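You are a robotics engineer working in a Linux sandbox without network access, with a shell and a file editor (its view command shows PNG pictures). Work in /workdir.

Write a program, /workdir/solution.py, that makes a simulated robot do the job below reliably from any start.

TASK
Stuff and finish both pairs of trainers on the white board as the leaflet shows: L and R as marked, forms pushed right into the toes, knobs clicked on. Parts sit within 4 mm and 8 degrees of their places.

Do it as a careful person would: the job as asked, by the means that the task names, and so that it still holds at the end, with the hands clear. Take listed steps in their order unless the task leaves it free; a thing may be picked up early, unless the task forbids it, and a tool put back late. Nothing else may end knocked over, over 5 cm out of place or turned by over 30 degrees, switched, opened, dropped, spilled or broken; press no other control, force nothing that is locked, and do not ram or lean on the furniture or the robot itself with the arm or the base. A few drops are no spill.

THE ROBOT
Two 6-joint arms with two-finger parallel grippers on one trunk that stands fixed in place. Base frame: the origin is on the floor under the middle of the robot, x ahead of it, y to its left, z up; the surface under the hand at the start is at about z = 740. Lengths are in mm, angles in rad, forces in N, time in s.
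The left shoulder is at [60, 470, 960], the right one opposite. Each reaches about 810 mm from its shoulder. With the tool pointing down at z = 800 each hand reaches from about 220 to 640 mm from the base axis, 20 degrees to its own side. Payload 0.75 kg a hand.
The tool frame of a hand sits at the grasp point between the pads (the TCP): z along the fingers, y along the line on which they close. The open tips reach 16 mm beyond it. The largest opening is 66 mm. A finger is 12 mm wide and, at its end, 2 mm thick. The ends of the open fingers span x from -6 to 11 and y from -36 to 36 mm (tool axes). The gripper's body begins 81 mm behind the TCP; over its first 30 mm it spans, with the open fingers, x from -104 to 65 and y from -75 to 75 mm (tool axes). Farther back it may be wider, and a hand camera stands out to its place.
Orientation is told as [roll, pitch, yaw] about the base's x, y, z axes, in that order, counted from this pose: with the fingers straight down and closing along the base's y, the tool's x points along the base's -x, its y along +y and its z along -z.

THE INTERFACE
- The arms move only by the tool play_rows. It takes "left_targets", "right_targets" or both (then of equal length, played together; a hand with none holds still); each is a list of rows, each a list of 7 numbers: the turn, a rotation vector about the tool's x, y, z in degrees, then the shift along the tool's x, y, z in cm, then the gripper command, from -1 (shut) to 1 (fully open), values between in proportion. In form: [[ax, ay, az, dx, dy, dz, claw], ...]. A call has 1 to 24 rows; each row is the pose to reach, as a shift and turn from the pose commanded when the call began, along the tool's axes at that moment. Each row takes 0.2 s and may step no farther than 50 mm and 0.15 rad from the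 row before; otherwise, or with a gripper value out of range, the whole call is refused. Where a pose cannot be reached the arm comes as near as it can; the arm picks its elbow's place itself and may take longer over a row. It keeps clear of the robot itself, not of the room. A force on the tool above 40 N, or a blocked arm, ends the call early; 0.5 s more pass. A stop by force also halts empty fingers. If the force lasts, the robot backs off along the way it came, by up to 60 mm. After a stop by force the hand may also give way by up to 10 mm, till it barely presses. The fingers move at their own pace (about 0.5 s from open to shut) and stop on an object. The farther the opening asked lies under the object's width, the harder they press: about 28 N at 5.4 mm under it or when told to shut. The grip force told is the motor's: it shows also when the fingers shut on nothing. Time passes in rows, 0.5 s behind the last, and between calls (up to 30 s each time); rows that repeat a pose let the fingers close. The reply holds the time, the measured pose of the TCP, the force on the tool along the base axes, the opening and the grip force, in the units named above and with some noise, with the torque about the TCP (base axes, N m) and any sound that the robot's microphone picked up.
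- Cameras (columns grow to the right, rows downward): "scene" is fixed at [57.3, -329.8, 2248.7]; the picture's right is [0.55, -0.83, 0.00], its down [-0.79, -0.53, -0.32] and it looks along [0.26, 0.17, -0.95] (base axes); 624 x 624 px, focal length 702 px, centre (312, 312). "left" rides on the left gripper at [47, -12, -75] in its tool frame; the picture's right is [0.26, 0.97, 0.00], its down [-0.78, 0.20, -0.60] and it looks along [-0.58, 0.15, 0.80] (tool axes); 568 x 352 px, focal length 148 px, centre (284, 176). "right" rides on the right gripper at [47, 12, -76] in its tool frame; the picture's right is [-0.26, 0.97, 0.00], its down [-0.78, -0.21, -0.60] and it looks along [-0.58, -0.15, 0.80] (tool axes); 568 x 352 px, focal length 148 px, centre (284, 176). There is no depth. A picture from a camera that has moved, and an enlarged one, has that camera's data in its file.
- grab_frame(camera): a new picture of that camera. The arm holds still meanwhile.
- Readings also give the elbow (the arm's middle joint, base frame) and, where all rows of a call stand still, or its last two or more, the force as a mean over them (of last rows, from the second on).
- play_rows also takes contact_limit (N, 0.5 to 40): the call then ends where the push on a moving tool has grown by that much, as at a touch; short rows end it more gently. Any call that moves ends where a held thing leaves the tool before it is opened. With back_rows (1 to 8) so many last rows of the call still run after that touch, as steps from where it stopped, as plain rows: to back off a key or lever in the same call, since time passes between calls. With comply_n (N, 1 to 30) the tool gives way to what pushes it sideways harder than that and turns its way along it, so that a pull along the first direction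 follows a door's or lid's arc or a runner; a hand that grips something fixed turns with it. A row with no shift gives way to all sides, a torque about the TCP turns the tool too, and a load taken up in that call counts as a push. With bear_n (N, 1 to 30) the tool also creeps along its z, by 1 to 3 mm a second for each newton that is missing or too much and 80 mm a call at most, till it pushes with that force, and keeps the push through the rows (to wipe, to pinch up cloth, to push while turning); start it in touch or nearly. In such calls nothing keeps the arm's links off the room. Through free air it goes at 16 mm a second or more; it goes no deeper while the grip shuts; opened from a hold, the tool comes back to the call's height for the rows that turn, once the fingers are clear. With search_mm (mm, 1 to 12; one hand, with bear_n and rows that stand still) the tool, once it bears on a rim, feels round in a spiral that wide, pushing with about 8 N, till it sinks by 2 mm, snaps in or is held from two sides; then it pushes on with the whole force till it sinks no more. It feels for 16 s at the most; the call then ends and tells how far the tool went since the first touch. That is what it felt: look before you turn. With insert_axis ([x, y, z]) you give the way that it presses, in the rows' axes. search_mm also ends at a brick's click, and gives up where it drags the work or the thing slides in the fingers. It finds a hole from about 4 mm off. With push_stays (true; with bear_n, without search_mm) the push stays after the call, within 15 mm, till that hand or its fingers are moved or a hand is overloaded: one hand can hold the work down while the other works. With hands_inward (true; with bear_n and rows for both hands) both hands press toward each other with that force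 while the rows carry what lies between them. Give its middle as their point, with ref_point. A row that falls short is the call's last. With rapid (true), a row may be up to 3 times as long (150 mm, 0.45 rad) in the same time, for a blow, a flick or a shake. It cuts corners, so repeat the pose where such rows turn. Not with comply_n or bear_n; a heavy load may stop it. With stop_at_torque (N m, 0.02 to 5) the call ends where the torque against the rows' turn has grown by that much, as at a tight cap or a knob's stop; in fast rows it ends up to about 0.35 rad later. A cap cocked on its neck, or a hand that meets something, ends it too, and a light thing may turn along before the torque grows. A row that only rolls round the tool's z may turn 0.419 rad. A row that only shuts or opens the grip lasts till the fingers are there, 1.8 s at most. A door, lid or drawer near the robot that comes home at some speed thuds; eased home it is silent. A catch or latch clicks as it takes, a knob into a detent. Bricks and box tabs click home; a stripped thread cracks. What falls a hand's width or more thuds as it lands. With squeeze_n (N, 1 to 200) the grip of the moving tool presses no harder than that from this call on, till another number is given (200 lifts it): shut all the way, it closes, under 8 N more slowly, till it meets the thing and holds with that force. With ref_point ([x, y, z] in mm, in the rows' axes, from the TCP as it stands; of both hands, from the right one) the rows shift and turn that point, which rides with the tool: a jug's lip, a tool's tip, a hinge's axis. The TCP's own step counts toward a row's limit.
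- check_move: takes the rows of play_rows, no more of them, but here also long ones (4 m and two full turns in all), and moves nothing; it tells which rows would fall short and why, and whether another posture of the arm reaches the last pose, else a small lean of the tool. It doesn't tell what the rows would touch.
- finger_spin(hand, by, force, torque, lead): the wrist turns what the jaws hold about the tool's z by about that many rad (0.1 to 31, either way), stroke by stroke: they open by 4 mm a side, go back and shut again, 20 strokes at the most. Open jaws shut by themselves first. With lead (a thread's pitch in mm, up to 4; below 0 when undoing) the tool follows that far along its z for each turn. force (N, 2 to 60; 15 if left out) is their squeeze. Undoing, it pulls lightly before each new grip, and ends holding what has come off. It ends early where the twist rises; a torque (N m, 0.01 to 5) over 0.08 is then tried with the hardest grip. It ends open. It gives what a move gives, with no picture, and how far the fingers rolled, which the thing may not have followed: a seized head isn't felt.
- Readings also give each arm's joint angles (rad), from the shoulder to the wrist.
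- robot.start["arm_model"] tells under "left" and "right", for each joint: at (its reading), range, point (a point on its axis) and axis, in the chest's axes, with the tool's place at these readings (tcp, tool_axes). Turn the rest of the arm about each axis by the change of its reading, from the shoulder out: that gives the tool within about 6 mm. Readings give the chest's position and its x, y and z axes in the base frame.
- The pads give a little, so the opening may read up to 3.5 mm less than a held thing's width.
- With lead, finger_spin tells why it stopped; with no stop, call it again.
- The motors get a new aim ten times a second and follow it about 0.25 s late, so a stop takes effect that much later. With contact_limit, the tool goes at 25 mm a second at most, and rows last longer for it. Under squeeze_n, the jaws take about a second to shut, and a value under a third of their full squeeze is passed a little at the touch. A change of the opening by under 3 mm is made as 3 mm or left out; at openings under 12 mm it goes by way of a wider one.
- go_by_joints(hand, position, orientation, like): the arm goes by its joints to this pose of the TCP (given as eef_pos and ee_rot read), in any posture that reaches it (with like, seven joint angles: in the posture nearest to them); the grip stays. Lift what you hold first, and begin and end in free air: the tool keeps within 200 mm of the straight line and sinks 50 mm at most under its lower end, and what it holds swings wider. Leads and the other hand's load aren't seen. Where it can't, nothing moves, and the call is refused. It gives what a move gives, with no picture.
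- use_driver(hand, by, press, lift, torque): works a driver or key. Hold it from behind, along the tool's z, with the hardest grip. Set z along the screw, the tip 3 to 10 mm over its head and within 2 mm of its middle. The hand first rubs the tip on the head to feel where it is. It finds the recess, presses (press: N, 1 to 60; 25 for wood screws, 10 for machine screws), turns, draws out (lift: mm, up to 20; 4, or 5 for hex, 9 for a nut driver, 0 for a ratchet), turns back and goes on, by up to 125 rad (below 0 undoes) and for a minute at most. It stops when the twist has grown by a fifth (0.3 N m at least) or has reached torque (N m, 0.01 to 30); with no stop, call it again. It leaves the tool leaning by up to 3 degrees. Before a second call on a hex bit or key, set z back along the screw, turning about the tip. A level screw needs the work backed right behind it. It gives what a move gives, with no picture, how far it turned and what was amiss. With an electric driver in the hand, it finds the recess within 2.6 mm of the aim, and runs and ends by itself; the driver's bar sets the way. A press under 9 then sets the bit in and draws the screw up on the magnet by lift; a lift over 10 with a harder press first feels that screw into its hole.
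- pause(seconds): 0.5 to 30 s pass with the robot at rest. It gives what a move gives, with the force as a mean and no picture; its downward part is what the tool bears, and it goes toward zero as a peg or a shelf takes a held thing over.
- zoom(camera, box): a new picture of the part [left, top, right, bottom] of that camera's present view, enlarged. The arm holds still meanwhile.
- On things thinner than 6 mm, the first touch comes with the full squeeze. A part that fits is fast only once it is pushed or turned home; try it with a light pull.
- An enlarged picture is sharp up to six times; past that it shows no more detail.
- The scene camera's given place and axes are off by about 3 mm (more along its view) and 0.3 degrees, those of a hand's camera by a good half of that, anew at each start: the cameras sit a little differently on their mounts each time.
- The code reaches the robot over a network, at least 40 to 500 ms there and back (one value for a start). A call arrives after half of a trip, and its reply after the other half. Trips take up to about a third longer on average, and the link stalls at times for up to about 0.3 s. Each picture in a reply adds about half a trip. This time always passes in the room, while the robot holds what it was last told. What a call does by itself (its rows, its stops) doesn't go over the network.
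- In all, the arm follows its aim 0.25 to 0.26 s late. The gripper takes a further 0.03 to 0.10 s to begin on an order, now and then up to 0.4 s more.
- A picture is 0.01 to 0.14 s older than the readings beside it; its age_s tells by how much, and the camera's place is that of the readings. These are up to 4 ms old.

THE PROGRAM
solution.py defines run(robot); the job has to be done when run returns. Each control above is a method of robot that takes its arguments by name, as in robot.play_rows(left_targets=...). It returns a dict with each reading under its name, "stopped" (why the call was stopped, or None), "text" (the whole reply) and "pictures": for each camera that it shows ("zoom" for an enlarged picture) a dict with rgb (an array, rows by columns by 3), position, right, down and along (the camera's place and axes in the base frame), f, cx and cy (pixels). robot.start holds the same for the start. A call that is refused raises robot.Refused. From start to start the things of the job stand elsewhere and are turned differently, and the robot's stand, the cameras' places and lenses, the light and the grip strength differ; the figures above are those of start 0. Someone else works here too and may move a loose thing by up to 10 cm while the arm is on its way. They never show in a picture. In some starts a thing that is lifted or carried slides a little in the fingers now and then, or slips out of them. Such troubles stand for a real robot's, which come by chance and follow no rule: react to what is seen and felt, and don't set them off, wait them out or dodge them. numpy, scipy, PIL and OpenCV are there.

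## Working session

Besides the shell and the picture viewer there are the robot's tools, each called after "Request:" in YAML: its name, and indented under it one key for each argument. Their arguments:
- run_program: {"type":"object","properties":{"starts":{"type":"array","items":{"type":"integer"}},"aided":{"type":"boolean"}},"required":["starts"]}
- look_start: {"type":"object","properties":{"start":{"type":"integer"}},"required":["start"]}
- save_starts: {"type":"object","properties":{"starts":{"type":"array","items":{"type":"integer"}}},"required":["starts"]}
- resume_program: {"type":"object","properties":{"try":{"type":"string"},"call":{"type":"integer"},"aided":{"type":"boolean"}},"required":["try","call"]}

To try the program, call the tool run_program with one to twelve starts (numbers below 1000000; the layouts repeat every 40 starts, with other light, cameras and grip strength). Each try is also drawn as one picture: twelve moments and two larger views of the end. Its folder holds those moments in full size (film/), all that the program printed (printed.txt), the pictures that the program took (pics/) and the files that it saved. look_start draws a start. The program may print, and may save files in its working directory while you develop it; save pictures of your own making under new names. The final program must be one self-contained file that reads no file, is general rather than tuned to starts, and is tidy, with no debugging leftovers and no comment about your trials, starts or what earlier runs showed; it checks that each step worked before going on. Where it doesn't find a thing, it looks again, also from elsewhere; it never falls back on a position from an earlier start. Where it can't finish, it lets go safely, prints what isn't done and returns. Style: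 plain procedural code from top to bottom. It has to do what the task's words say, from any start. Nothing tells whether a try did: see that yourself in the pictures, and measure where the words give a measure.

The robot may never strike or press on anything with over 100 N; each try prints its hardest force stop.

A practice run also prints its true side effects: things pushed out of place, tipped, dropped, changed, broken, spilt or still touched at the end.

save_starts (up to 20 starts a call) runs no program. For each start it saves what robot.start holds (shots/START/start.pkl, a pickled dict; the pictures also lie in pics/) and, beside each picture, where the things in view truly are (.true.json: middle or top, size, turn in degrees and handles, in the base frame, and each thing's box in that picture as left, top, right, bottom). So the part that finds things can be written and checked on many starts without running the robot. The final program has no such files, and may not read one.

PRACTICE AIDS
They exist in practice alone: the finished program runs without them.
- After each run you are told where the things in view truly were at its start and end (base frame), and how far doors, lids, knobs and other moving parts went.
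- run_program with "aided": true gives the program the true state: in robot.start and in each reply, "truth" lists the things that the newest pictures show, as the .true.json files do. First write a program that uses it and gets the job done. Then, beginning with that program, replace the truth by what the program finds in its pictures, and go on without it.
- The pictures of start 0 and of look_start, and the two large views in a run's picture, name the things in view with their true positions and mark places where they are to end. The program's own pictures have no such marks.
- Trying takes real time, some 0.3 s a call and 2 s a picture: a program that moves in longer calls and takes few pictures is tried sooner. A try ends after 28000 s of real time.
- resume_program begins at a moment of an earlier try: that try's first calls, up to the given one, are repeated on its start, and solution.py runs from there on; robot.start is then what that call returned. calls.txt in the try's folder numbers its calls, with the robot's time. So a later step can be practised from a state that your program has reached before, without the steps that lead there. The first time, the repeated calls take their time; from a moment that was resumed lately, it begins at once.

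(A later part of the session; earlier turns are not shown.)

```bash
cd /workdir && cat src/3_vision.py
```

```text
# ---------------------------------------------------------------- pictures

LIGHT, RED, WARM, BLUE = range(4)


def camera_pose(picture):
    R = np.array([picture["right"], picture["down"], picture["along"]], float).T
    return pose(Rotation.from_matrix(R).as_matrix(), picture["position"])


def make_view(picture, place):
    """A picture with its camera's true pose and the colour channels in which edges are sought."""
    rgb = np.asarray(picture["rgb"]).astype(np.float32)
    r, g, b = np.moveaxis(cv2.GaussianBlur(rgb, (0, 0), 0.8), 2, 0)
    return SimpleNamespace(rgb=rgb, place=place, f=picture["f"], centre=np.array([picture["cx"], picture["cy"]]) - 0.5,
                           size=np.array(rgb.shape[1::-1]), channels=np.stack([b, r - g, r - b, b - g]),
                           free=np.ones(rgb.shape[:2], bool), blurred={})


def pixels(view, points):
    """Where points of the base frame show in a view, and how far ahead of it they are."""
    P = apply(inv(view.place), points)
    return view.f * P[..., :2] / np.maximum(P[..., 2:], 1e-3) + view.centre, P[..., 2]


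def in_view(view, uv, depth):
    u, v = np.moveaxis(np.clip(uv, 0, view.size - 1).astype(int), -1, 0)
    return (depth > 15) & (uv > 2).all(-1) & (uv < view.size - 3).all(-1) & view.free[v, u]


def sample(channels, which, uv):
    height, width = channels.shape[1:]
    u, v = np.clip(uv[..., 0], 0, width - 1), np.clip(uv[..., 1], 0, height - 1) + height * which
    return cv2.remap(channels.reshape(-1, width), u.astype(np.float32), v.astype(np.float32), cv2.INTER_LINEAR)


def from_above(view, frame, half, grain):
    """The view laid flat on the plane of a frame: colours, where they are valid, and each cell's place."""
    x, y = np.meshgrid(np.arange(half[0], -half[0] - 1e-6, -grain), np.arange(half[1], -half[1] - 1e-6, -grain),
                       indexing="ij")
    points = apply(frame, np.stack([x, y, 0 * x], -1))
    uv, depth = pixels(view, points)
    valid = in_view(view, uv, depth)
    uv = np.clip(uv, -1, view.size).astype(np.float32)
    return cv2.remap(view.rgb, uv[..., 0], uv[..., 1], cv2.INTER_LINEAR), valid, points


def zoom_box(whole, points):
    """The box of a camera's view that holds the points, or None if they are not in it."""
    uv, depth = pixels(whole, points)
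    if (depth < 15).all():
        return None
    uv = np.clip(uv[depth >= 15], 0, whole.size)
    half = np.clip(np.max(np.ptp(uv, axis=0) / whole.size), 1 / 6, 1) * whole.size / 2
    middle = np.clip((uv.min(0) + uv.max(0)) / 2, half, whole.size - half)
    return [int(round(v)) for v in np.r_[middle - half, middle + half]]


FINGER = np.array([[x, y, z] for z, xs, thick in ((17, (-3, 10), 3.5), (-50, (-27, 35), 33))
                   for x in xs for y in (-1, thick)], float)


def hide(view, points):
    """Mark what lies behind the hull of the points as not seen."""
    hull = cv2.convexHull(np.clip(pixels(view, points)[0], -2e4, 2e4).astype(np.int32))
    view.free &= cv2.fillConvexPoly(np.zeros(view.free.shape, np.uint8), hull, 1) == 0


def mask_fingers(view, width):
    for side in (1, -1):
        hide(view, apply(view.hand, (FINGER + [0, width / 2, 0]) * [1, side, 1]))


def mask_arms(view):
    cube = grid((-1, 1), (-1, 1), (-1, 1))
    for hand, arm in S.arm.items():
        joints = [shoulder(hand) - [0, 0, 150], shoulder(hand), elbow(hand, arm.q), apply(arm.read, [0, 0, -HAND])]
        for a, b, girth in zip(joints, joints[1:], (70, 45, 35)):
            hide(view, np.vstack([a + girth * cube, b + girth * cube]))
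        hide(view, apply(arm.read, np.vstack([grid((-105, 60), (-75, 75), (-75, -140)), grid([0], (-36, 36), (16, -200))])))


def look(camera, points=None):
    """A new view from a camera, enlarged on the given points."""
    whole = S.whole[camera]
    whole.place = S.scene_place if camera == "scene" else where(camera) @ true_seat(camera)
    box = None if points is None else zoom_box(whole, points)
    if box is None or box[2] - box[0] > 0.95 * whole.size[0]:
        picture = S.robot.grab_frame(camera=camera)["pictures"][camera]
    else:
        picture = S.robot.zoom(camera=camera, box=box)["pictures"]["zoom"]
    view = make_view(picture, whole.place)
    if camera != "scene":
        view.q, view.hand = S.arm[camera].q, where(camera)
        mask_fingers(view, S.arm[camera].width)
    return view


def look_over_table():
    """One fine view of the table, pieced together from evenly exposed enlargements of the scene camera."""
    whole = look("scene")
    uv = pixels(whole, apply(S.board, grid(np.arange(-240, 300, 20), np.arange(-620, 621, 20), (0, 90))))[0]
    rgb, tile = np.zeros((*3 * whole.size[::-1], 3), np.float32), whole.size // 3
    for cell in grid(range(3), range(3)):
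        if (uv // tile == cell).all(1).sum() > 3:
            box, (left, top) = np.r_[cell * tile, cell * tile + tile], cell * whole.size
            part = S.robot.zoom(camera="scene", box=box.tolist())["pictures"]["zoom"]["rgb"]
            gain = whole.rgb[box[1]:box[3], box[0]:box[2]].mean((0, 1)) / np.mean(part, (0, 1))
            rgb[top:top + whole.size[1], left:left + whole.size[0]] = gain * part
    cx, cy = 3 * (whole.centre + 0.5)
    view = make_view(dict(rgb=rgb, f=3 * whole.f, cx=cx, cy=cy), whole.place)
    view.free = rgb.any(2)
    mask_arms(view)
    return view


# ---------------------------------------------------------------- edge models
# An edge is a row: point, tangent, channel. The channel grows toward the tangent's right.

def chain(points, step=4.0, channel=LIGHT):
    rows = []
    points = np.asarray(points, float)
        length = norm(b - a)
        n = max(1, round(length / step))
        rows += [np.r_[a + (b - a) * (i + 0.5) / n, (b - a) / length, channel] for i in range(n)]
    return np.array(rows)


def polygon(xy, z, step=4.0, sign=1, channel=LIGHT):
    """A level polygon whose channel is lower inside (sign 1) or higher inside (sign -1)."""
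    P = np.c_[xy, np.full(len(xy), z)]
    if sign * np.cross(P, np.roll(P, -1, 0))[:, 2].sum() < 0:
        P = P[::-1]
    return chain(np.vstack([P, P[:1]]), step, channel)


def circle(centre, radius, n=24, sign=1, channel=LIGHT):
    a = sign * np.arange(n) * 2 * np.pi / n
    c, s, zero = np.cos(a), np.sin(a), np.zeros(n)
    return np.c_[centre + radius * np.c_[c, s, zero], -sign * s, sign * c, zero, zero + channel]


def rectangle(x, y, half_x, half_y):
    return np.array([[-1, -1], [1, -1], [1, 1], [-1, 1]]) * [half_x, half_y] + [x, y]


def moved(T, edges):
    return np.c_[apply(T, edges[:, :3]), edges[:, 3:6] @ T[:3, :3].T, edges[:, 6]]


def project_edges(view, edges):
    uv, depth = pixels(view, edges[:, :3])
    t = pixels(view, edges[:, :3] + 0.2 * edges[:, 3:6])[0] - uv
    t /= norm(t)[:, None] + 1e-9
    return uv, np.c_[t[:, 1], -t[:, 0]] * -1, in_view(view, uv, depth)


def find_edges(view, edges, reach):
    """For each model edge, the nearest strong step in the picture along its normal."""
    uv, n, visible = project_edges(view, edges)
    s = np.arange(-reach - 1, reach + 1.01, 0.5)
    profile = sample(view.channels, edges[:, 6:], uv[:, None] + s[:, None] * n[:, None])
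    g, s = profile[:, 2:] - profile[:, :-2], s[1:-1]
    i, j = np.clip(np.argmax(g * np.exp(-0.5 * (s / reach) ** 2), 1), 1, len(s) - 2), np.arange(len(edges))
    a, b, c = g[j, i - 1], g[j, i], g[j, i + 1]
    offset = s[i] + 0.5 * np.clip(0.5 * (a - c) / np.minimum(a - 2 * b + c, -1e-6), -1, 1)
    weight = np.clip(b / 10, 0, 1) * (b > 1.8) * (b >= a) * (b >= c) * visible
    return uv + offset[:, None] * n, n, weight, visible


def align(views, model, start, doubt, reaches=(10, 6, 4, 3, 2, 2), centre=None):
    """Refine the pose of a model on the edges in the views.

    model(view, pose) gives edges in the thing's frame; doubt is how far the start may be off
    (three turns about centre, three shifts). Gives the pose, the number of edges that were met,
    their share of those in view, and the information matrix.
    """
    centre = start[:3, 3] if centre is None else centre
    d, prior = np.zeros(6), np.diag(np.asarray(doubt, float) ** -2)
    for reach in reaches:
        T = nudge(d, centre) @ start
        shapes = [model(view, T) for view in views]
        hits = [find_edges(view, moved(T, edges), reach) for view, edges in zip(views, shapes)]
        scale = 0.25 * reach
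        for _ in range(3):
            T = nudge(d, centre) @ start
            info, pull, met, shown = np.zeros((6, 6)), np.zeros(6), 0, 0
            for view, edges, (uv, n, weight, visible) in zip(views, shapes, hits):
                P = apply(T, edges[:, :3])
                now, depth = pixels(view, P)
                miss = np.sum((uv - now) * n, 1) * visible
                G = np.c_[view.f * n, -np.sum(n * (now - view.centre), 1)] / np.maximum(depth, 15)[:, None]
                G = G @ view.place[:3, :3].T * visible[:, None]
                J = np.c_[np.cross(P - centre - d[3:], G), G]
                k = weight / (1 + (miss / scale) ** 2) / max(1, scale) ** 2
                info, pull = info + J.T @ (J * k[:, None]), pull + J.T @ (k * miss)
                met, shown = met + np.sum((weight > 0) & (abs(miss) < 0.6 * reach)), shown + visible.sum()
            d = d + np.linalg.solve(info + prior, pull - prior @ d)
    return SimpleNamespace(pose=nudge(d, centre) @ start, met=met, share=met / max(shown, 1), info=info)


def rate(view, edges, poses, blur):
    """How well the edges lie on steps in the picture, at each of the poses."""
    if blur not in view.blurred:
        view.blurred[blur] = np.stack([cv2.GaussianBlur(c, (0, 0), blur) for c in view.channels])
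    turns = poses[:, :3, :3].transpose(0, 2, 1)
    points = edges[:, :3] @ turns + poses[:, None, :3, 3]
    uv, depth = pixels(view, points)
    t = pixels(view, points + 0.2 * edges[:, 3:6] @ turns)[0] - uv
    n = np.stack([-t[..., 1], t[..., 0]], -1) * blur / (norm(t)[..., None] + 1e-9)
    step = sample(view.blurred[blur], edges[:, 6], uv + n) - sample(view.blurred[blur], edges[:, 6], uv - n)
    return (np.clip(step, -10, 25) * in_view(view, uv, depth)).mean(1)


# ---------------------------------------------------------------- the board

FLOOR, TOP = 9.0, 17.0
BAY_FLOOR, BOARD_TOP = 8.0, 16.0
BAY_Y = (150.0, 50.0, -50.0, -150.0)
GLYPH = {"L": [np.array([[17.3, 12], [-17.3, 12], [-17.3, -13.7], [-11.9, -13.7], [-11.9, 5], [17.3, 5]])],
         "R": [np.array([[16.6, 14.2], [-16.7, 14.2], [-16.7, 7.4], [-3.9, 7.4], [-3.9, -1], [-16.7, -8.9],
                         [-16.7, -16.3], [-3, -7.5], [-0.7, -11.5], [3.8, -14.5], [8.9, -14.7], [13.3, -12.5],
                         [15.6, -9], [16.6, -4.6]]),
               np.array([[11.3, 7.5], [11.3, -2.8], [10.9, -5.4], [8.7, -7.7], [4.2, -7.7], [2.4, -6.3],
                         [1.3, -4.3], [1.3, 7.5]])]}


def letter(name, x, y, z, scale, step=4.0):
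    return np.vstack([polygon(xy * scale + [x, y], z, step, 1 - 2 * i) for i, xy in enumerate(GLYPH[name])])


def board_edges():
    parts = []
    for name, y in zip("LRLR", BAY_Y):
        parts += [polygon(rectangle(-34, y, 25, 15), FLOOR, 5), letter(name, 41, y, FLOOR + 0.2, 1),
                  letter(name, -116.1, y, TOP + 0.1, 0.5, 3)]
    for s in (1, -1):
        parts += [chain([[128.1 * s, 190 * s, TOP], [128.1 * s, -190 * s, TOP]], 8),
                  chain([[-116 * s, 202.1 * s, TOP], [116 * s, 202.1 * s, TOP]], 8)]
    return np.vstack(parts)


BOARD = board_edges()


def spot_board(view):
    """The board's rough pose, by matching a drawing of it to the view laid flat."""
    grain = 2.5
    drawing = np.ones((int(250 / grain), int(396 / grain), 3), np.float32)
    for i, (name, y) in enumerate(zip("LRLR", BAY_Y)):
        shapes = [(rectangle(-34, y, 25, 15), (0.85, 0.35, 0.15) if i > 1 else (0.2, 0.2, 0.2)),
                  (GLYPH[name][0] + [41, y], (0.2, 0.2, 0.2))]
        for xy, colour in shapes:
            cells = (np.array(drawing.shape[1::-1]) - 1) / 2 - xy[:, ::-1] / grain
            cv2.fillPoly(drawing, [np.round(cells).astype(np.int32)], colour)
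    found = []
    for yaw in np.arange(-12, 13, 3) * DEG:
        rgb, _, points = from_above(view, flat(520, 0, yaw, TABLE + FLOOR), (350, 500), grain)
        score = cv2.matchTemplate(rgb, drawing, cv2.TM_CCOEFF_NORMED)
        i, j = np.unravel_index(score.argmax(), score.shape)
        found.append((score.max(), *points[i + len(drawing) // 2, j + drawing.shape[1] // 2, :2], yaw))
    return flat(*max(found)[1:])


def box_corners(T, low, high):
    return apply(T, grid(*zip(low, high)))


def find_board():
    """Fix the board's pose and correct the scene camera's place on it."""
    rough = spot_board(look("scene"))
    view = look("scene", box_corners(rough, (-150, -220, 0), (150, 220, 20)))
    fit = align([view], lambda *_: BOARD, rough, [0.004, 0.004, 0.05, 8, 8, 4], (14, 10, 6, 4, 3, 2, 2))
    if fit.met < 250 or fit.share < 0.55:
        return False
    S.board = flat(*fit.pose[:2, 3], heading(fit.pose))
    S.scene_place = S.board @ inv(fit.pose) @ S.scene_place
    return True


def sight_board(hand, view, span):
    """Locate the hand's camera on the board, seeking over span rad, and refit the arm's errors."""
    eye, start = view.place[:3, 3], S.board
    if span:
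        steps = np.arange(-span, span + 1e-6, 0.014)
        turns = grid(steps, steps, steps[::2]) @ view.place[:3, :3].T
        poses = np.array([nudge(np.r_[w, 0, 0, 0], eye) @ start for w in turns])
        start = poses[rate(view, BOARD[::3], poses, 3).argmax()]
    fit = align([view], lambda *_: BOARD, start, [0.05] * 3 + [15] * 3, (14, 10, 6, 4, 3, 2, 2), eye)
    if fit.met < 110 or fit.share < 0.6:
        return False
    spread = np.linalg.inv(fit.info) * 0.3 + np.diag([0.0012] * 3 + [0.3] * 3) ** 2
    S.arm[hand].sightings.append((view.q, S.board @ inv(fit.pose) @ view.place, np.linalg.inv(np.linalg.cholesky(spread))))
    fit_errors(hand)
    return True


def start_cameras():
    pictures = S.robot.start["pictures"]
    S.whole = {name: make_view(pictures[name], camera_pose(pictures[name])) for name in ("scene", *SIDE)}
    S.scene_place = S.whole["scene"].place
```

```bash
cd /workdir && cat src/4_things.py src/6_ready.py
```

```text
# ---------------------------------------------------------------- the things
# Each kind has a solid (points on its surface) and a model that gives its edges for a view.

POST = np.array([41.4, 0, 77.6])
DISC = pose(ry(0.23), (79.6, 0, 53.9))
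LABEL = np.array([-14.2, 0, 71.5])
KNOB_ON = 68.0
CARD_IN_STAND = 5.0


def block(low, high, step=2.0):
    return grid(*[np.linspace(a, b, int((b - a) / step) + 2) for a, b in zip(low, high)])


def drum(radius, height, centre=(0, 0, 0)):
    r, a, z = grid(np.linspace(0, radius, 8), np.arange(48) * np.pi / 24, (0, height)).T
    return np.c_[r * np.cos(a), r * np.sin(a), z] + centre


def shoe_solid():
    stations = [-105, -100, -90, -75, -55, -30, -10, 20, 45, 77, 97, 107, 111]
    x, u = grid(np.arange(-105, 111.1, 2), np.linspace(-1, 1, 41)).T
    y = u * np.interp(x, stations, [2, 15, 27, 35, 37.5, 35, 33.5, 38, 40, 35, 24, 14, 2])
    z = np.interp(x, stations, [40, 70, 81, 77, 65, 64, 72, 68, 63, 54, 46, 38, 30]) * (1 - 0.4 * u ** 12)
    collar = (x < -18) & (np.minimum((x + 45) / 44, 0) ** 2 + (y / 30) ** 2 < 1)
    return np.vstack([np.c_[x, y, np.where(collar, 19, z)], np.c_[x, y, 0 * z],
                      block((-111, -7, 90), (-96, 7, 94)), drum(10.3, 15.6, POST - [0, 0, 15.6])])


def form_solid():
    stations = [-51, -40, -25, -10, 5, 20, 32, 42, 48, 51]
    x, a = grid(np.r_[np.arange(-51, 44, 2.5), 44:51.1], np.linspace(0, np.pi, 41)).T
    w = np.interp(x, stations, [17.6, 20.9, 25.2, 27.4, 27.5, 25.9, 22.8, 17.4, 10, 1.5])
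    h = np.interp(x, stations, [31, 33, 31.5, 28.8, 24.7, 20, 15, 10, 7, 6.5])
    return np.vstack([np.c_[x, (w - 1) * np.sign(np.cos(a)) * abs(np.cos(a)) ** 0.5, 6.3 + (h - 6.3) * np.sin(a) ** 3],
                      np.c_[x, w * np.cos(a), 0 * x], np.c_[x, w * np.sign(np.cos(a)), 0 * x + 5]])


SOLID = {"shoe": shoe_solid(), "form": form_solid(), "knob": drum(13.4, 11.5), "ring": drum(13.2, 14),
         "card": block((-1.5, -25, 0), (1.5, 25, 75)),
         "stand": np.vstack([block((-18, -32, 0), (18, 32, 4)), block((-7, -30, 4), (7, 30, 19))])}


def outline(view, T, points, sign=1, channel=LIGHT):
    """The edges where a convex solid ends in a view."""
    ring = cv2.convexHull(pixels(view, apply(T, points))[0].astype(np.float32), returnPoints=False)[::-sign, 0]
    corners = points[np.r_[ring, ring[0]]]
    along = np.r_[0, np.cumsum(norm(np.diff(corners, axis=0)))]
    even = np.linspace(0, along[-1], 65)
    return chain(np.c_[[np.interp(even, along, c) for c in corners.T]].T, 1e3, channel)


def unhidden(view, T, edges, solid):
    """The edges that a convex part of the same thing does not cover."""
    hull = cv2.convexHull(pixels(view, apply(T, solid))[0].astype(np.float32))
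    return edges[[cv2.pointPolygonTest(hull, tuple(uv), False) < 0 for uv in pixels(view, apply(T, edges[:, :3]))[0]]]


def shoe_edges(shoe, view, T):
    aside = {"L": -1.6, "R": 1.6}.get(shoe.side, 0)
    disc = moved(shift(y=aside) @ DISC, circle(np.zeros(3), 10.1, 32, -1))
    label = polygon(rectangle(*LABEL[:2], 3.25, 6), LABEL[2], 2, -1, BLUE)
    if shoe.knob:
        return np.vstack([unhidden(view, T, disc, SOLID["knob"] + [POST[0], 0, KNOB_ON]), label,
                          circle([POST[0], 0, KNOB_ON + 11.5], 12.3, 32, -1)])
    return np.vstack([unhidden(view, T, disc, drum(11, 16, POST - [0, 0, 16])), label,
                      circle(POST, 5.86, 24, -1, RED), circle(POST, 2.3, 8, 1, RED)])


def edges_of(thing, view, T):
    if thing.kind == "shoe":
        return shoe_edges(thing, view, T)
    if thing.kind == "knob":
        return circle([0, 0, 11.3], 12.7, 48, -1)
    if thing.kind == "card":
        edges = outline(view, T, grid((-1.5, 1.5), (-25, 25), (0, 75)), -1, WARM)
        return edges[edges[:, 2] > 17]
    if thing.colour == "orange":
        return outline(view, T, SOLID["ring"], -1, WARM)
    return outline(view, T, SOLID[thing.kind])


def new_thing(kind, T, colour=None):
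    return SimpleNamespace(kind=kind, pose=T, colour=colour, side=None, knob=False, form=False)


def name_of(thing):
    return " ".join(word for word in (thing.colour, thing.side, thing.kind) if word)


def solid_of(thing):
    """The thing's surface in the base frame."""
    parts = [SOLID[thing.kind]] + [SOLID["knob"] + [POST[0], 0, KNOB_ON]] * thing.knob
    return apply(thing.pose, np.vstack(parts))


# ---------------------------------------------------------------- finding things

def fineness(view, p):
    """Pixels to a mm at a point."""
    return view.f / max(pixels(view, p)[1], 20)


def search(view, thing, radius, turn):
    """The thing's best rough pose within a radius and a turn of the pose that it is taken to have."""
    step = max(radius / 6, 1.0)
    steps = np.arange(-radius, radius + 0.1, step)
    slides = np.array([shift(x, y) for x, y in grid(steps, steps)])
    pivot = apply(thing.pose, POST * (thing.kind == "shoe"))
    blur, found = int(np.clip(0.7 * step * fineness(view, pivot), 1.5, 8)), []
    for yaw in np.linspace(-turn, turn, 2 * int(turn / (0.05 if thing.kind == "shoe" else 0.1)) + 1):
        T = nudge(np.r_[0, 0, yaw, 0, 0, 0], pivot) @ thing.pose
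        rating = rate(view, edges_of(thing, view, T), slides @ T, blur)
        found.append((rating.max(), slides[rating.argmax()] @ T))
    return max(found, key=lambda f: f[0])[1]


def refine(views, thing, T, tilt=0.001, rise=0.1, slide=5.0):
    """Fit the thing's edges from a rough pose."""
    pivot = apply(T, POST * (thing.kind == "shoe"))
    first = np.clip(3.5 * fineness(views[0], pivot), 4, 16)
    turn = 1e-4 if thing.kind in ("knob", "ring") else 0.1
    return align(views, lambda view, T: edges_of(thing, view, T), T, [tilt, tilt, turn, slide, slide, rise],
                 np.round(np.geomspace(first, max(2, first / 3.5), 5)), pivot)


def colours_at(view, points):
    uv, depth = pixels(view, points)
    u, v = np.clip(uv, 0, view.size - 1).round().astype(int).T
    return view.rgb[v, u][in_view(view, uv, depth)]


def shades(rgb, table):
    """How much each pixel has of the colours that tell the things apart, from 0 to 1."""
    r, g, b = np.moveaxis(rgb / table + 0.03, -1, 0)
    warm, reddish = (r - b) / (r + b), (r - g) / (r + g)
    levels = dict(black=(0.8 - np.maximum(r, b)) / 0.25 * (g < 1.5 * r), orange=np.minimum(warm - 0.2, reddish - 0.14) / 0.08 * (r > 0.5),
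                  yellow=np.minimum(warm - 0.2, 0.17 - reddish) / 0.08 * (r > 0.4), red=(reddish - 0.1) / 0.25,
                  blue=((b - g) / (b + g) - 0.08) / 0.15, white=(np.minimum(g, b) - 0.6) / 1.2)
    return {name: np.clip(level, 0, 1) for name, level in levels.items()}


def table_colour(view):
    points = apply(S.board, grid(np.arange(-225, 120, 10), np.arange(-560, 561, 10), [0]))
    rgb = colours_at(view, points[(abs(points - S.board[:3, 3])[:, :2] > [135, 210]).any(1)])
    grey = rgb[np.ptp(rgb, axis=1) < 0.3 * rgb.max(1)]
    return np.percentile(grey, 70, axis=0) if len(grey) else np.full(3, 128.0)


def round_mean(level, inner, outer):
    r = norm(grid(np.arange(-outer, outer + 1), np.arange(-outer, outer + 1))).reshape(2 * outer + 1, -1)
    ring = ((r >= inner) & (r <= outer)).astype(np.float32)
    return cv2.filter2D(level.astype(np.float32), -1, ring / ring.sum())


def seeds(view, table, height, colour, inside, outside, least):
    """Places on the table where a ring of a colour at some height stands out from the ring around it, best first."""
    rgb, valid, points = from_above(view, S.board @ shift(30, 0, height), (270, 620), 1.0)
    level = shades(rgb, table)[colour] * valid
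    score = round_mean(level, *inside) - round_mean(level, *outside)
    peaks = (score > least) & (score == cv2.dilate(score, np.ones((25, 25)))) & valid
    kept = []
    for p in points[peaks][np.argsort(-score[peaks])]:
        if len(kept) < 12 and all(norm(p - other) > 18 for other in kept):
            kept.append(p)
    return kept


def ground(p):
    """The height on which a small thing would lie at a place."""
    x, y, _ = apply(inv(S.board), p)
    in_bay = np.hypot(max(abs(x) - 68, 0), min(abs(y - np.array(BAY_Y)))) < 42
    return TABLE + (0 if abs(x) > 128 or abs(y) > 202 else BAY_FLOOR if in_bay else BOARD_TOP)


def on_ground(view, seed, height):
    """Slide a seed along its ray to that height over the ground, and give the ground there."""
    eye = view.place[:3, 3]
    z = ground(eye + (seed - eye) * (eye[2] - TABLE - BAY_FLOOR - height) / (eye[2] - seed[2]))
    return *(eye + (seed - eye) * (eye[2] - z - height) / (eye[2] - seed[2]))[:2], z


def share_of(view, table, colour, points):
    rgb = colours_at(view, points)
    return shades(rgb, table)[colour].mean() if len(rgb) else 0.0


def read_side(view, T):
    """The letter on a shoe's disc, and how sure it is."""
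    scores = {}
    for side, aside in (("L", -1.6), ("R", 1.6)):
        rgb, _, _ = from_above(view, T @ shift(y=aside) @ DISC, (8, 8), 0.25)
        drawing = np.ones((53, 53), np.float32)
        for i, xy in enumerate(GLYPH[side]):
            cv2.fillPoly(drawing, [np.round(26 - 4 * DISC_LETTER * xy[:, ::-1]).astype(np.int32)], i)
        drawing = cv2.GaussianBlur(drawing, (0, 0), 2)[:, 4:-4]
        scores[side] = cv2.matchTemplate(np.ascontiguousarray(rgb[..., 1]), drawing, cv2.TM_CCOEFF_NORMED).max()
    return max(scores, key=scores.get), abs(scores["L"] - scores["R"])


DISC_LETTER = 0.33


def find_shoes(view, table):
    found = []
    for seed in seeds(view, table, POST[2], "red", (3, 5), (7, 9), 0.3):
        x, y, z = on_ground(view, seed, POST[2])
        poses = [flat(x, y, yaw, z) @ shift(-POST[0]) for yaw in np.arange(90) * np.pi / 45]
        marks = [share_of(view, table, "white", apply(T @ DISC, drum(9, 0)[-96::4]))
                 + share_of(view, table, "blue", apply(T, LABEL + block((-2, -4, 0), (2, 4, 0)))) for T in poses]
        shoe = new_thing("shoe", poses[np.argmax(marks)])
        fit = refine([view], shoe, search(view, shoe, 3, 0.1), 0.01, 1)
        if fit.share > 0.6 and fit.met > 35:
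            vamp = apply(fit.pose, grid((58, 64, 70), (-18, -14, 14, 18), [54]))
            shoe.colour = "orange" if share_of(view, table, "orange", vamp) > 0.3 else "black"
            shoe.side, shoe.sure = read_side(view, fit.pose)
            shoe.pose, shoe.share = refine([view], shoe, fit.pose, 0.01, 1).pose, fit.share
            found.append(shoe)
    return found


# kind, colour, height of the spot, rings inside and outside, least contrast, search radius and turn
SPOTS = (("card", "yellow", 50, (0, 8), (40, 42), 0.1, 30, np.pi / 2),
         ("form", "black", 15, (0, 22), (58, 60), 0.35, 24, np.pi),
         ("ring", "orange", 8, (6, 11), (22, 24), 0.4, 8, 0),
         ("ring", "black", 8, (6, 11), (22, 24), 0.35, 8, 0),
         ("knob", "white", 11.5, (0, 10), (14, 16), 0.06, 4, 0))


def looks_right(view, table, thing, fit, colour):
    """Whether a fitted thing shows its edges and its colour."""
    points = SOLID[thing.kind] * [0.8, 0.8, 1]
    top = apply(fit.pose, points[points[:, 2] > 0.7 * points[:, 2].max() - 15 * (thing.kind == "form")])
    share = share_of(view, table, colour, top)
    thing.share = fit.share, fit.met, round(float(share), 2)
    return fit.share > 0.55 and fit.met >= 22 and share > (0.4 if colour == "white" else 0.55)


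def find_loose(view, known):
    """The things in a view, other than the known ones."""
    table, found = table_colour(view), []
    for thing in known:
        hide(view, solid_of(thing))
    for shoe in find_shoes(view, table):
        hide(view, solid_of(shoe))
        found.append(shoe)
    for points in fixtures():
        hide(view, points)
    for kind, colour, height, inside, outside, least, radius, turn in SPOTS:
        for seed in seeds(view, table, height, colour, inside, outside, least):
            if not in_view(view, *pixels(view, seed)):
                continue
            x, y, z = on_ground(view, seed, height)
            thing = new_thing(kind, flat(x, y, 0, z + CARD_IN_STAND * (kind == "card")), colour if kind == "ring" else None)
            fit = refine([view], thing, search(view, thing, radius, turn))
            if kind == "form":
                thing.pose = fit.pose @ pose(rz(np.pi))
                fit = max(fit, refine([view], thing, search(view, thing, 12, 0.2)), key=lambda f: f.met)
            if looks_right(view, table, thing, fit, colour):
                thing.pose = fit.pose
                found += [thing] + [new_thing("stand", shift(z=-CARD_IN_STAND) @ fit.pose)] * (kind == "card")
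                for part in found[-2:]:
                    hide(view, solid_of(part))
    return found


def fixtures():
    """The leaflet, the slot and the bays' colour patches, which are not to be taken for loose things."""
    return [apply(S.board, points) for points in (
        np.vstack([grid([135], (-215, 215), [0]), grid((250, 330), (-235, 235), (0, 290))]),
        grid((110, 128), (-32, 32), (16, 32)), *[grid((-60, -8), (y - 16, y + 16), [FLOOR]) for y in BAY_Y])]


# ---------------------------------------------------------------- getting ready

def bearing(hand, p):
    return np.arctan2(*(np.asarray(p) - shoulder(hand))[1::-1])


def park_angles(hand):
    return inverse(hand, tool([130, -720 * SIDE[hand], 1020], -1.3 * SIDE[hand]))


def within_reach(hand, T, bend=0.6):
    """Joint angles for pose T, drawn toward the shoulder as far as need be."""
    way = bearing(hand, T[:3, 3])
    for back in range(0, 300, 10):
        q = joints_for(hand, shift(-back * np.cos(way), -back * np.sin(way)) @ T, bend)
        if q is not None:
            return q
    return None


def calibrate(hand):
    """Learn the arm's errors by looking at the empty board from several postures."""
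    arm = S.arm[hand]
    middle = apply(S.board, [-30, -40 * SIDE[hand], TOP])
    for aside, lean, roll in ((0, 35, 0), (55, 35, -10), (0, 12, 70), (-55, 35, 10), (-35, 45, -50), (30, 45, 70), (0, 15, -30)):
        T = tool(middle, bearing(hand, middle) + aside * DEG, lean * DEG, roll * DEG)
        q = within_reach(hand, T @ shift(z=-165 / np.cos(lean * DEG) ** 0.7))
        if q is not None:
            swing(hand, q)
            view = look(hand, box_corners(S.board, (-130, -205, 0), (130, 205, 20)))
            sight_board(hand, view, (0.14, 0.07, 0.04, 0.03, 0)[min(len(arm.sightings), 4)])
    return len(arm.sightings) >= 4
```

```bash
cd /workdir; cat dev_tail.py x.sh build.sh exp/common.py exp/e24.py; cat t20.py t21.py off.py last.py
```

```text
# ================================================================ DEV ONLY
import pickle, time, traceback, os, glob
np.set_printoptions(precision=2, suppress=True, linewidth=180)
_LOG = open('log.txt', 'w')
def log(*a):
    print('[%d]' % getattr(S.robot, 'n', 0), *a, file=_LOG); _LOG.flush()
def show(T):
    return '(%.1f %.1f %.1f | %s)' % (*T[:3, 3], np.round(Rotation.from_matrix(T[:3, :3]).as_euler('xyz', degrees=True), 1))
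def diff(A, B):
    return 'dp %s dr %s' % (np.round(A[:3, 3] - B[:3, 3], 1), np.round(rotvec(A @ inv(B)) / DEG, 1))
class Counter:
    def __init__(self, robot, n=0):
        self.r, self.n, self.start, self.Refused, self.truth, self.clock = robot, n, robot.start, robot.Refused, robot.start.get('truth'), 0
    def __getattr__(self, name):
        f = getattr(self.r, name)
        def call(**k):
            self.n += 1
            out = f(**k)
            if out.get('truth'): self.truth = out['truth']
            self.clock = out.get('clock', self.clock); self.last = out
            return out
        return call
def checkpoint(name):
    d = {k: v for k, v in vars(S).items() if k != 'robot'}
    pickle.dump((S.robot.n, d), open('ck_%s.pkl' % name, 'wb'))
    log('CHECKPOINT', name, 'call', S.robot.n, 'clock', S.robot.clock)
def restore(robot, path):
    n, d = pickle.load(open(path, 'rb'))
    vars(S).update(d); S.robot = Counter(robot, n)
    for a in S.arm.values(): a.load = getattr(a, 'load', 0)
KEPT = []
def keep(view, tag=''):
    v = {k: x for k, x in vars(view).items() if k not in ('channels', 'rgb', 'blurred')}
    v['rgb'] = np.clip(view.rgb, 0, 255).astype(np.uint8); v['tag'] = tag; v['call'] = S.robot.n; v['truth'] = S.robot.truth
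    pickle.dump(v, open('v%04d_%s.pkl' % (S.robot.n, tag), 'wb'))
    return view
def true_pose(t):
    return flat(*t['centre'][:2], (t['yaw'] + 90) * DEG, t['foot_top_z'][0])
def truths(name):
    return [t for t in S.robot.truth if t['name'].endswith(name)]
def run(robot):
    try:
        experiment(robot)
    except BaseException:
        print(traceback.format_exc(), file=_LOG); _LOG.flush()
        print(traceback.format_exc()[-300:])

#!/bin/bash
# ./x.sh NAME : development build of exp/common.py + exp/NAME.py
cd /workdir; cat exp/common.py exp/$1.py > /tmp/e.py; ./build.sh /tmp/e.py
#!/bin/bash
# ./build.sh exp/NAME.py -> solution.py (development build);  ./build.sh -> final build
cd /workdir
if [ -n "$1" ]; then cat src/*.py dev_tail.py "$1" > solution.py; else cat src/*.py > solution.py; fi
python3 -m py_compile solution.py && wc -l solution.py
TIP = shift(4, 0, 16)
def tip(p, toward=0, lean=0, roll=0): return tool(p, toward, lean, roll) @ inv(TIP)
def tr(name, p, rel=None):
    ts = truths(name)
    if not ts: return '-'
    t = min(ts, key=lambda t: norm(np.array(t['centre'][:2]) - p[:2]))
    if 'now' in t: return 'tongue %.0f' % t['now']
    c = np.array(t['centre']) - (0 if rel is None else rel)
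    return '%s %s yaw %.0f tilt %d z %s' % (name, c, t['yaw'] + 90, t['tilt'], np.array(t['foot_top_z']) - (0 if rel is None else rel[2]))
def snap(p, tag, r=130):
    keep(look('scene', box_corners(shift(*p), (-r, -r, -40), (r, r, 40))), tag)
OFF = np.array([5.2, 8.2, 0])
def form_pose(p, sign=1):
    t = min(truths('form'), key=lambda t: norm(np.array(t['centre'][:2]) - p[:2]))
    return pose(rz((t['yaw'] + 90) * DEG) @ ry(sign * t['tilt'] * DEG), np.array(t['centre']) + OFF) @ shift(z=-16)
def near(h): return look(h, box_corners(where(h), (-30, -35, -10), (30, 35, 40)))
def state(O):
    t = truths('form'); s = truths('trainer')
    out = ''
    if t:
        t = min(t, key=lambda t: norm(np.array(t['centre'][:2]) - O[:2])); c = np.array(t['centre']) - O
        th = t['tilt'] * DEG
        out += 'form c %s yaw %.0f tilt %d  origin (%.0f,%.0f) z %s' % (c, wrap((t['yaw'] + 90) * DEG) / DEG, t['tilt'], c[0] - 16 * np.sin(th), c[2] - 16 * np.cos(th), np.array(t['foot_top_z']) - O[2])
    if s:
        s = min(s, key=lambda t: norm(np.array(t['centre'][:2]) - O[:2]))
        out += ' | shoe %s yaw %.0f tilt %d' % (np.array(s['centre']) - O - [0, 0, 47], wrap((s['yaw'] + 90) * DEG) / DEG, s['tilt'])
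    return out + ' | ' + tr('tongue', O)
def sound():
    t = S.heard; S.heard = ''
    return [l[-80:] for l in t.split('\n') if any(w in l.lower() for w in ('click', 'thud', 'sound', 'hear', 'crack'))]
def experiment(robot):
    start_arms(Counter(robot)); start_cameras()
    for h in SIDE: jump(h, park_angles(h))
    log('board', find_board(), show(S.board))
    look('scene'); truth = S.robot.truth
    v = look_over_table(); S.robot.truth = truth; v.board = S.board; keep(v, 'table'); log(v.f / S.whole['scene'].f, v.centre)
    global sight_board
    sb = sight_board
    def sight_board(h, v, span):
        ok = sb(h, v, span)
        log(h, ok, diff(S.arm[h].sightings[-1][1], v.place) if ok else '', S.arm[h].q, S.arm[h].lost)
        return ok
    for h in SIDE:
        log(h, calibrate(h)); e = S.arm[h].errors
        log(e[:6] / DEG, e[6:9] / DEG, e[9:12], e[12:15] / DEG, e[15:])
        log('RES', h, np.array([norm((true_tool(h, q) @ true_seat(h))[:3, 3] - seen[:3, 3]) for q, seen, w in S.arm[h].sightings]))
        swing(h, park_angles(h))
    checkpoint('cal')
exec(open('/workdir/off.py').read())
import time
def match(found,truth):
    out=[];errs=[]
    T=[t for t in truth if not any(w in t['name'] for w in('tongue','stand','leaflet','crayon'))]
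    used=set()
    for t in T:
        k={'trainer':'shoe'}.get(t['name'].split()[-1],t['name'].split()[-1])
        c=[f for f in found if f.kind==k and norm(f.pose[:2,3]-t['centre'][:2])<25]
        if not c: out.append('MISS %s %s'%(t['name'],t['centre'])); continue
        f=c[0];used.add(id(f)); dy=wrap(heading(f.pose)-(t['yaw']+90)*DEG)/DEG
        if k=='card': dy=(dy+90)%180-90
        errs.append((f,f.pose[:2,3]-t['centre'][:2],dy if k in('shoe','form','card') else 0,t))
    off=np.median([e[1] for e in errs],0)
    for f,d,dy,t in errs:
        bad=norm(d-off)>3 or abs(dy)>3 or (f.colour and f.colour not in t['name'])
        if bad or VERB: out.append('%s %s d %s yaw %.1f %s %s'%('BAD' if bad else '',name_of(f),d-off,dy,np.round(f.share,2),np.round(getattr(f,'sure',0),2)))
    out+=['FALSE %s %s %s'%(name_of(f),f.pose[:2,3].round(),np.round(f.share,2)) for f in found if id(f) not in used and f.kind!='stand']
    return out+[' '.join(f.colour[0]+f.side+'%.2f'%f.sure for f in sorted(found,key=lambda f:-f.pose[1,3]) if f.kind=='shoe')+' off %s'%off]
VERB='-v' in sys.argv
for p in [a for a in sys.argv[1:] if a!='-v']:
  for d in sorted(glob.glob('/workdir/runs/'+p)):
    v=views(d.split('/')[-1],'table')[0]; S.board=v.board; v.free=v.rgb.any(2); loadck(d.split('/')[-1],'cal'); mask_arms(v)
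    t=time.time();found=find_loose(v,[])
    print(d[-12:],'%.1fs'%(time.time()-t),'\n    '.join(match(found,v.truth)))
exec(open('/workdir/off.py').read())
cases=eval(sys.argv[1]); ims=[]
lr=looks_right
for s,x,y in cases:
    v=views(f'038_start{s}','table')[0]; S.board=v.board; v.free=v.rgb.any(2); loadck(f'038_start{s}','cal'); mask_arms(v)
    im=img(v,.7); uv=pixels(v,np.array([x,y,755.]))[0].astype(int)
    def looks_right(view,table,thing,fit,colour):
        ok=lr(view,table,thing,fit,colour)
        if norm(fit.pose[:2,3]-[x,y])<45:
            print(s,thing.kind,colour,ok,fit.pose[:2,3].round(),np.round(thing.share,2),table.round()); draw(im,v,apply(fit.pose,edges_of(thing,v,fit.pose)[:,:3]))
        return ok
    find_loose(v,[])
    t=table_colour(v); c=colours_at(v,np.array([[x+8,y,754.]])); 
    ims.append(cv2.resize(im[uv[1]-90:uv[1]+90,uv[0]-90:uv[0]+90],None,fx=1.7,fy=1.7))
util.sheet(ims,'/workdir/w/a.png',4,1)
"offline helper: loads the real code"
import pickle,glob,json,sys
import util
for f in sorted(glob.glob('/workdir/src/*.py')): exec(compile(open(f).read(),f,'exec'))
np.set_printoptions(precision=2,suppress=True,linewidth=200)
def getview(path):
    d=pickle.load(open(path,'rb'))
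    v=make_view(dict(rgb=d['rgb'],f=d['f'],cx=d['centre'][0]+.5,cy=d['centre'][1]+.5),d['place'])
    for k,x in d.items():
        if k!='rgb': setattr(v,k,x)
    return v
def views(run,tag='*'): return [getview(p) for p in sorted(glob.glob(f'/workdir/runs/{run}/v*_{tag}.pkl'))]
def img(v,g=0.7,mask=False):
    im=(255*(v.rgb/255)**g).astype(np.uint8)
    if mask: im[~v.free]=im[~v.free]//2+np.array([90,0,0],np.uint8)
    return im
def draw(im,v,P,col=(255,255,0),r=0,k=1):
    uv,d=pixels(v,np.asarray(P)[...,:3].reshape(-1,3))
    for (a,b),z in zip(uv,d):
        if z>5 and abs(a)<3000 and abs(b)<3000: cv2.circle(im,(int(round((a+.5)*k-.5)),int(round((b+.5)*k-.5))),r,col,-1)
    return im
def show(T):
    return '(%.1f %.1f %.1f | %s)' % (*T[:3, 3], np.round(Rotation.from_matrix(T[:3, :3]).as_euler('xyz', degrees=True), 1))
def true_pose(t):
    return flat(*t['centre'][:2], (t['yaw'] + 90) * DEG, t['foot_top_z'][0])
def loadck(run,name):
    n,d=pickle.load(open(f'/workdir/runs/{run}/ck_{name}.pkl','rb'));vars(S).update(d);return n
"python3 last.py [tagglob] [cols] [scale] [run]: sheet of kept views of the newest run + its log"
exec(open('/workdir/off.py').read())
a=sys.argv[1:]+[None]*4
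run=a[3] or sorted(glob.glob('/workdir/runs/*'))[-1].split('/')[-1]
print(run);print(open(f'/workdir/runs/{run}/log.txt').read()[-5000:])
V=views(run,a[0] or '*');ims=[]
for v in V:
    im=img(v,.6)
    if im.shape[0]>400: im=cv2.resize(im,(568,568),interpolation=cv2.INTER_AREA)[108:460]
    ims.append(cv2.putText(im.copy(),f'{v.call} {v.tag}',(4,16),0,.55,(255,255,0),1))
if ims: util.sheet(ims,'/workdir/w/a.png',int(a[1] or 3),float(a[2] or .8))
```

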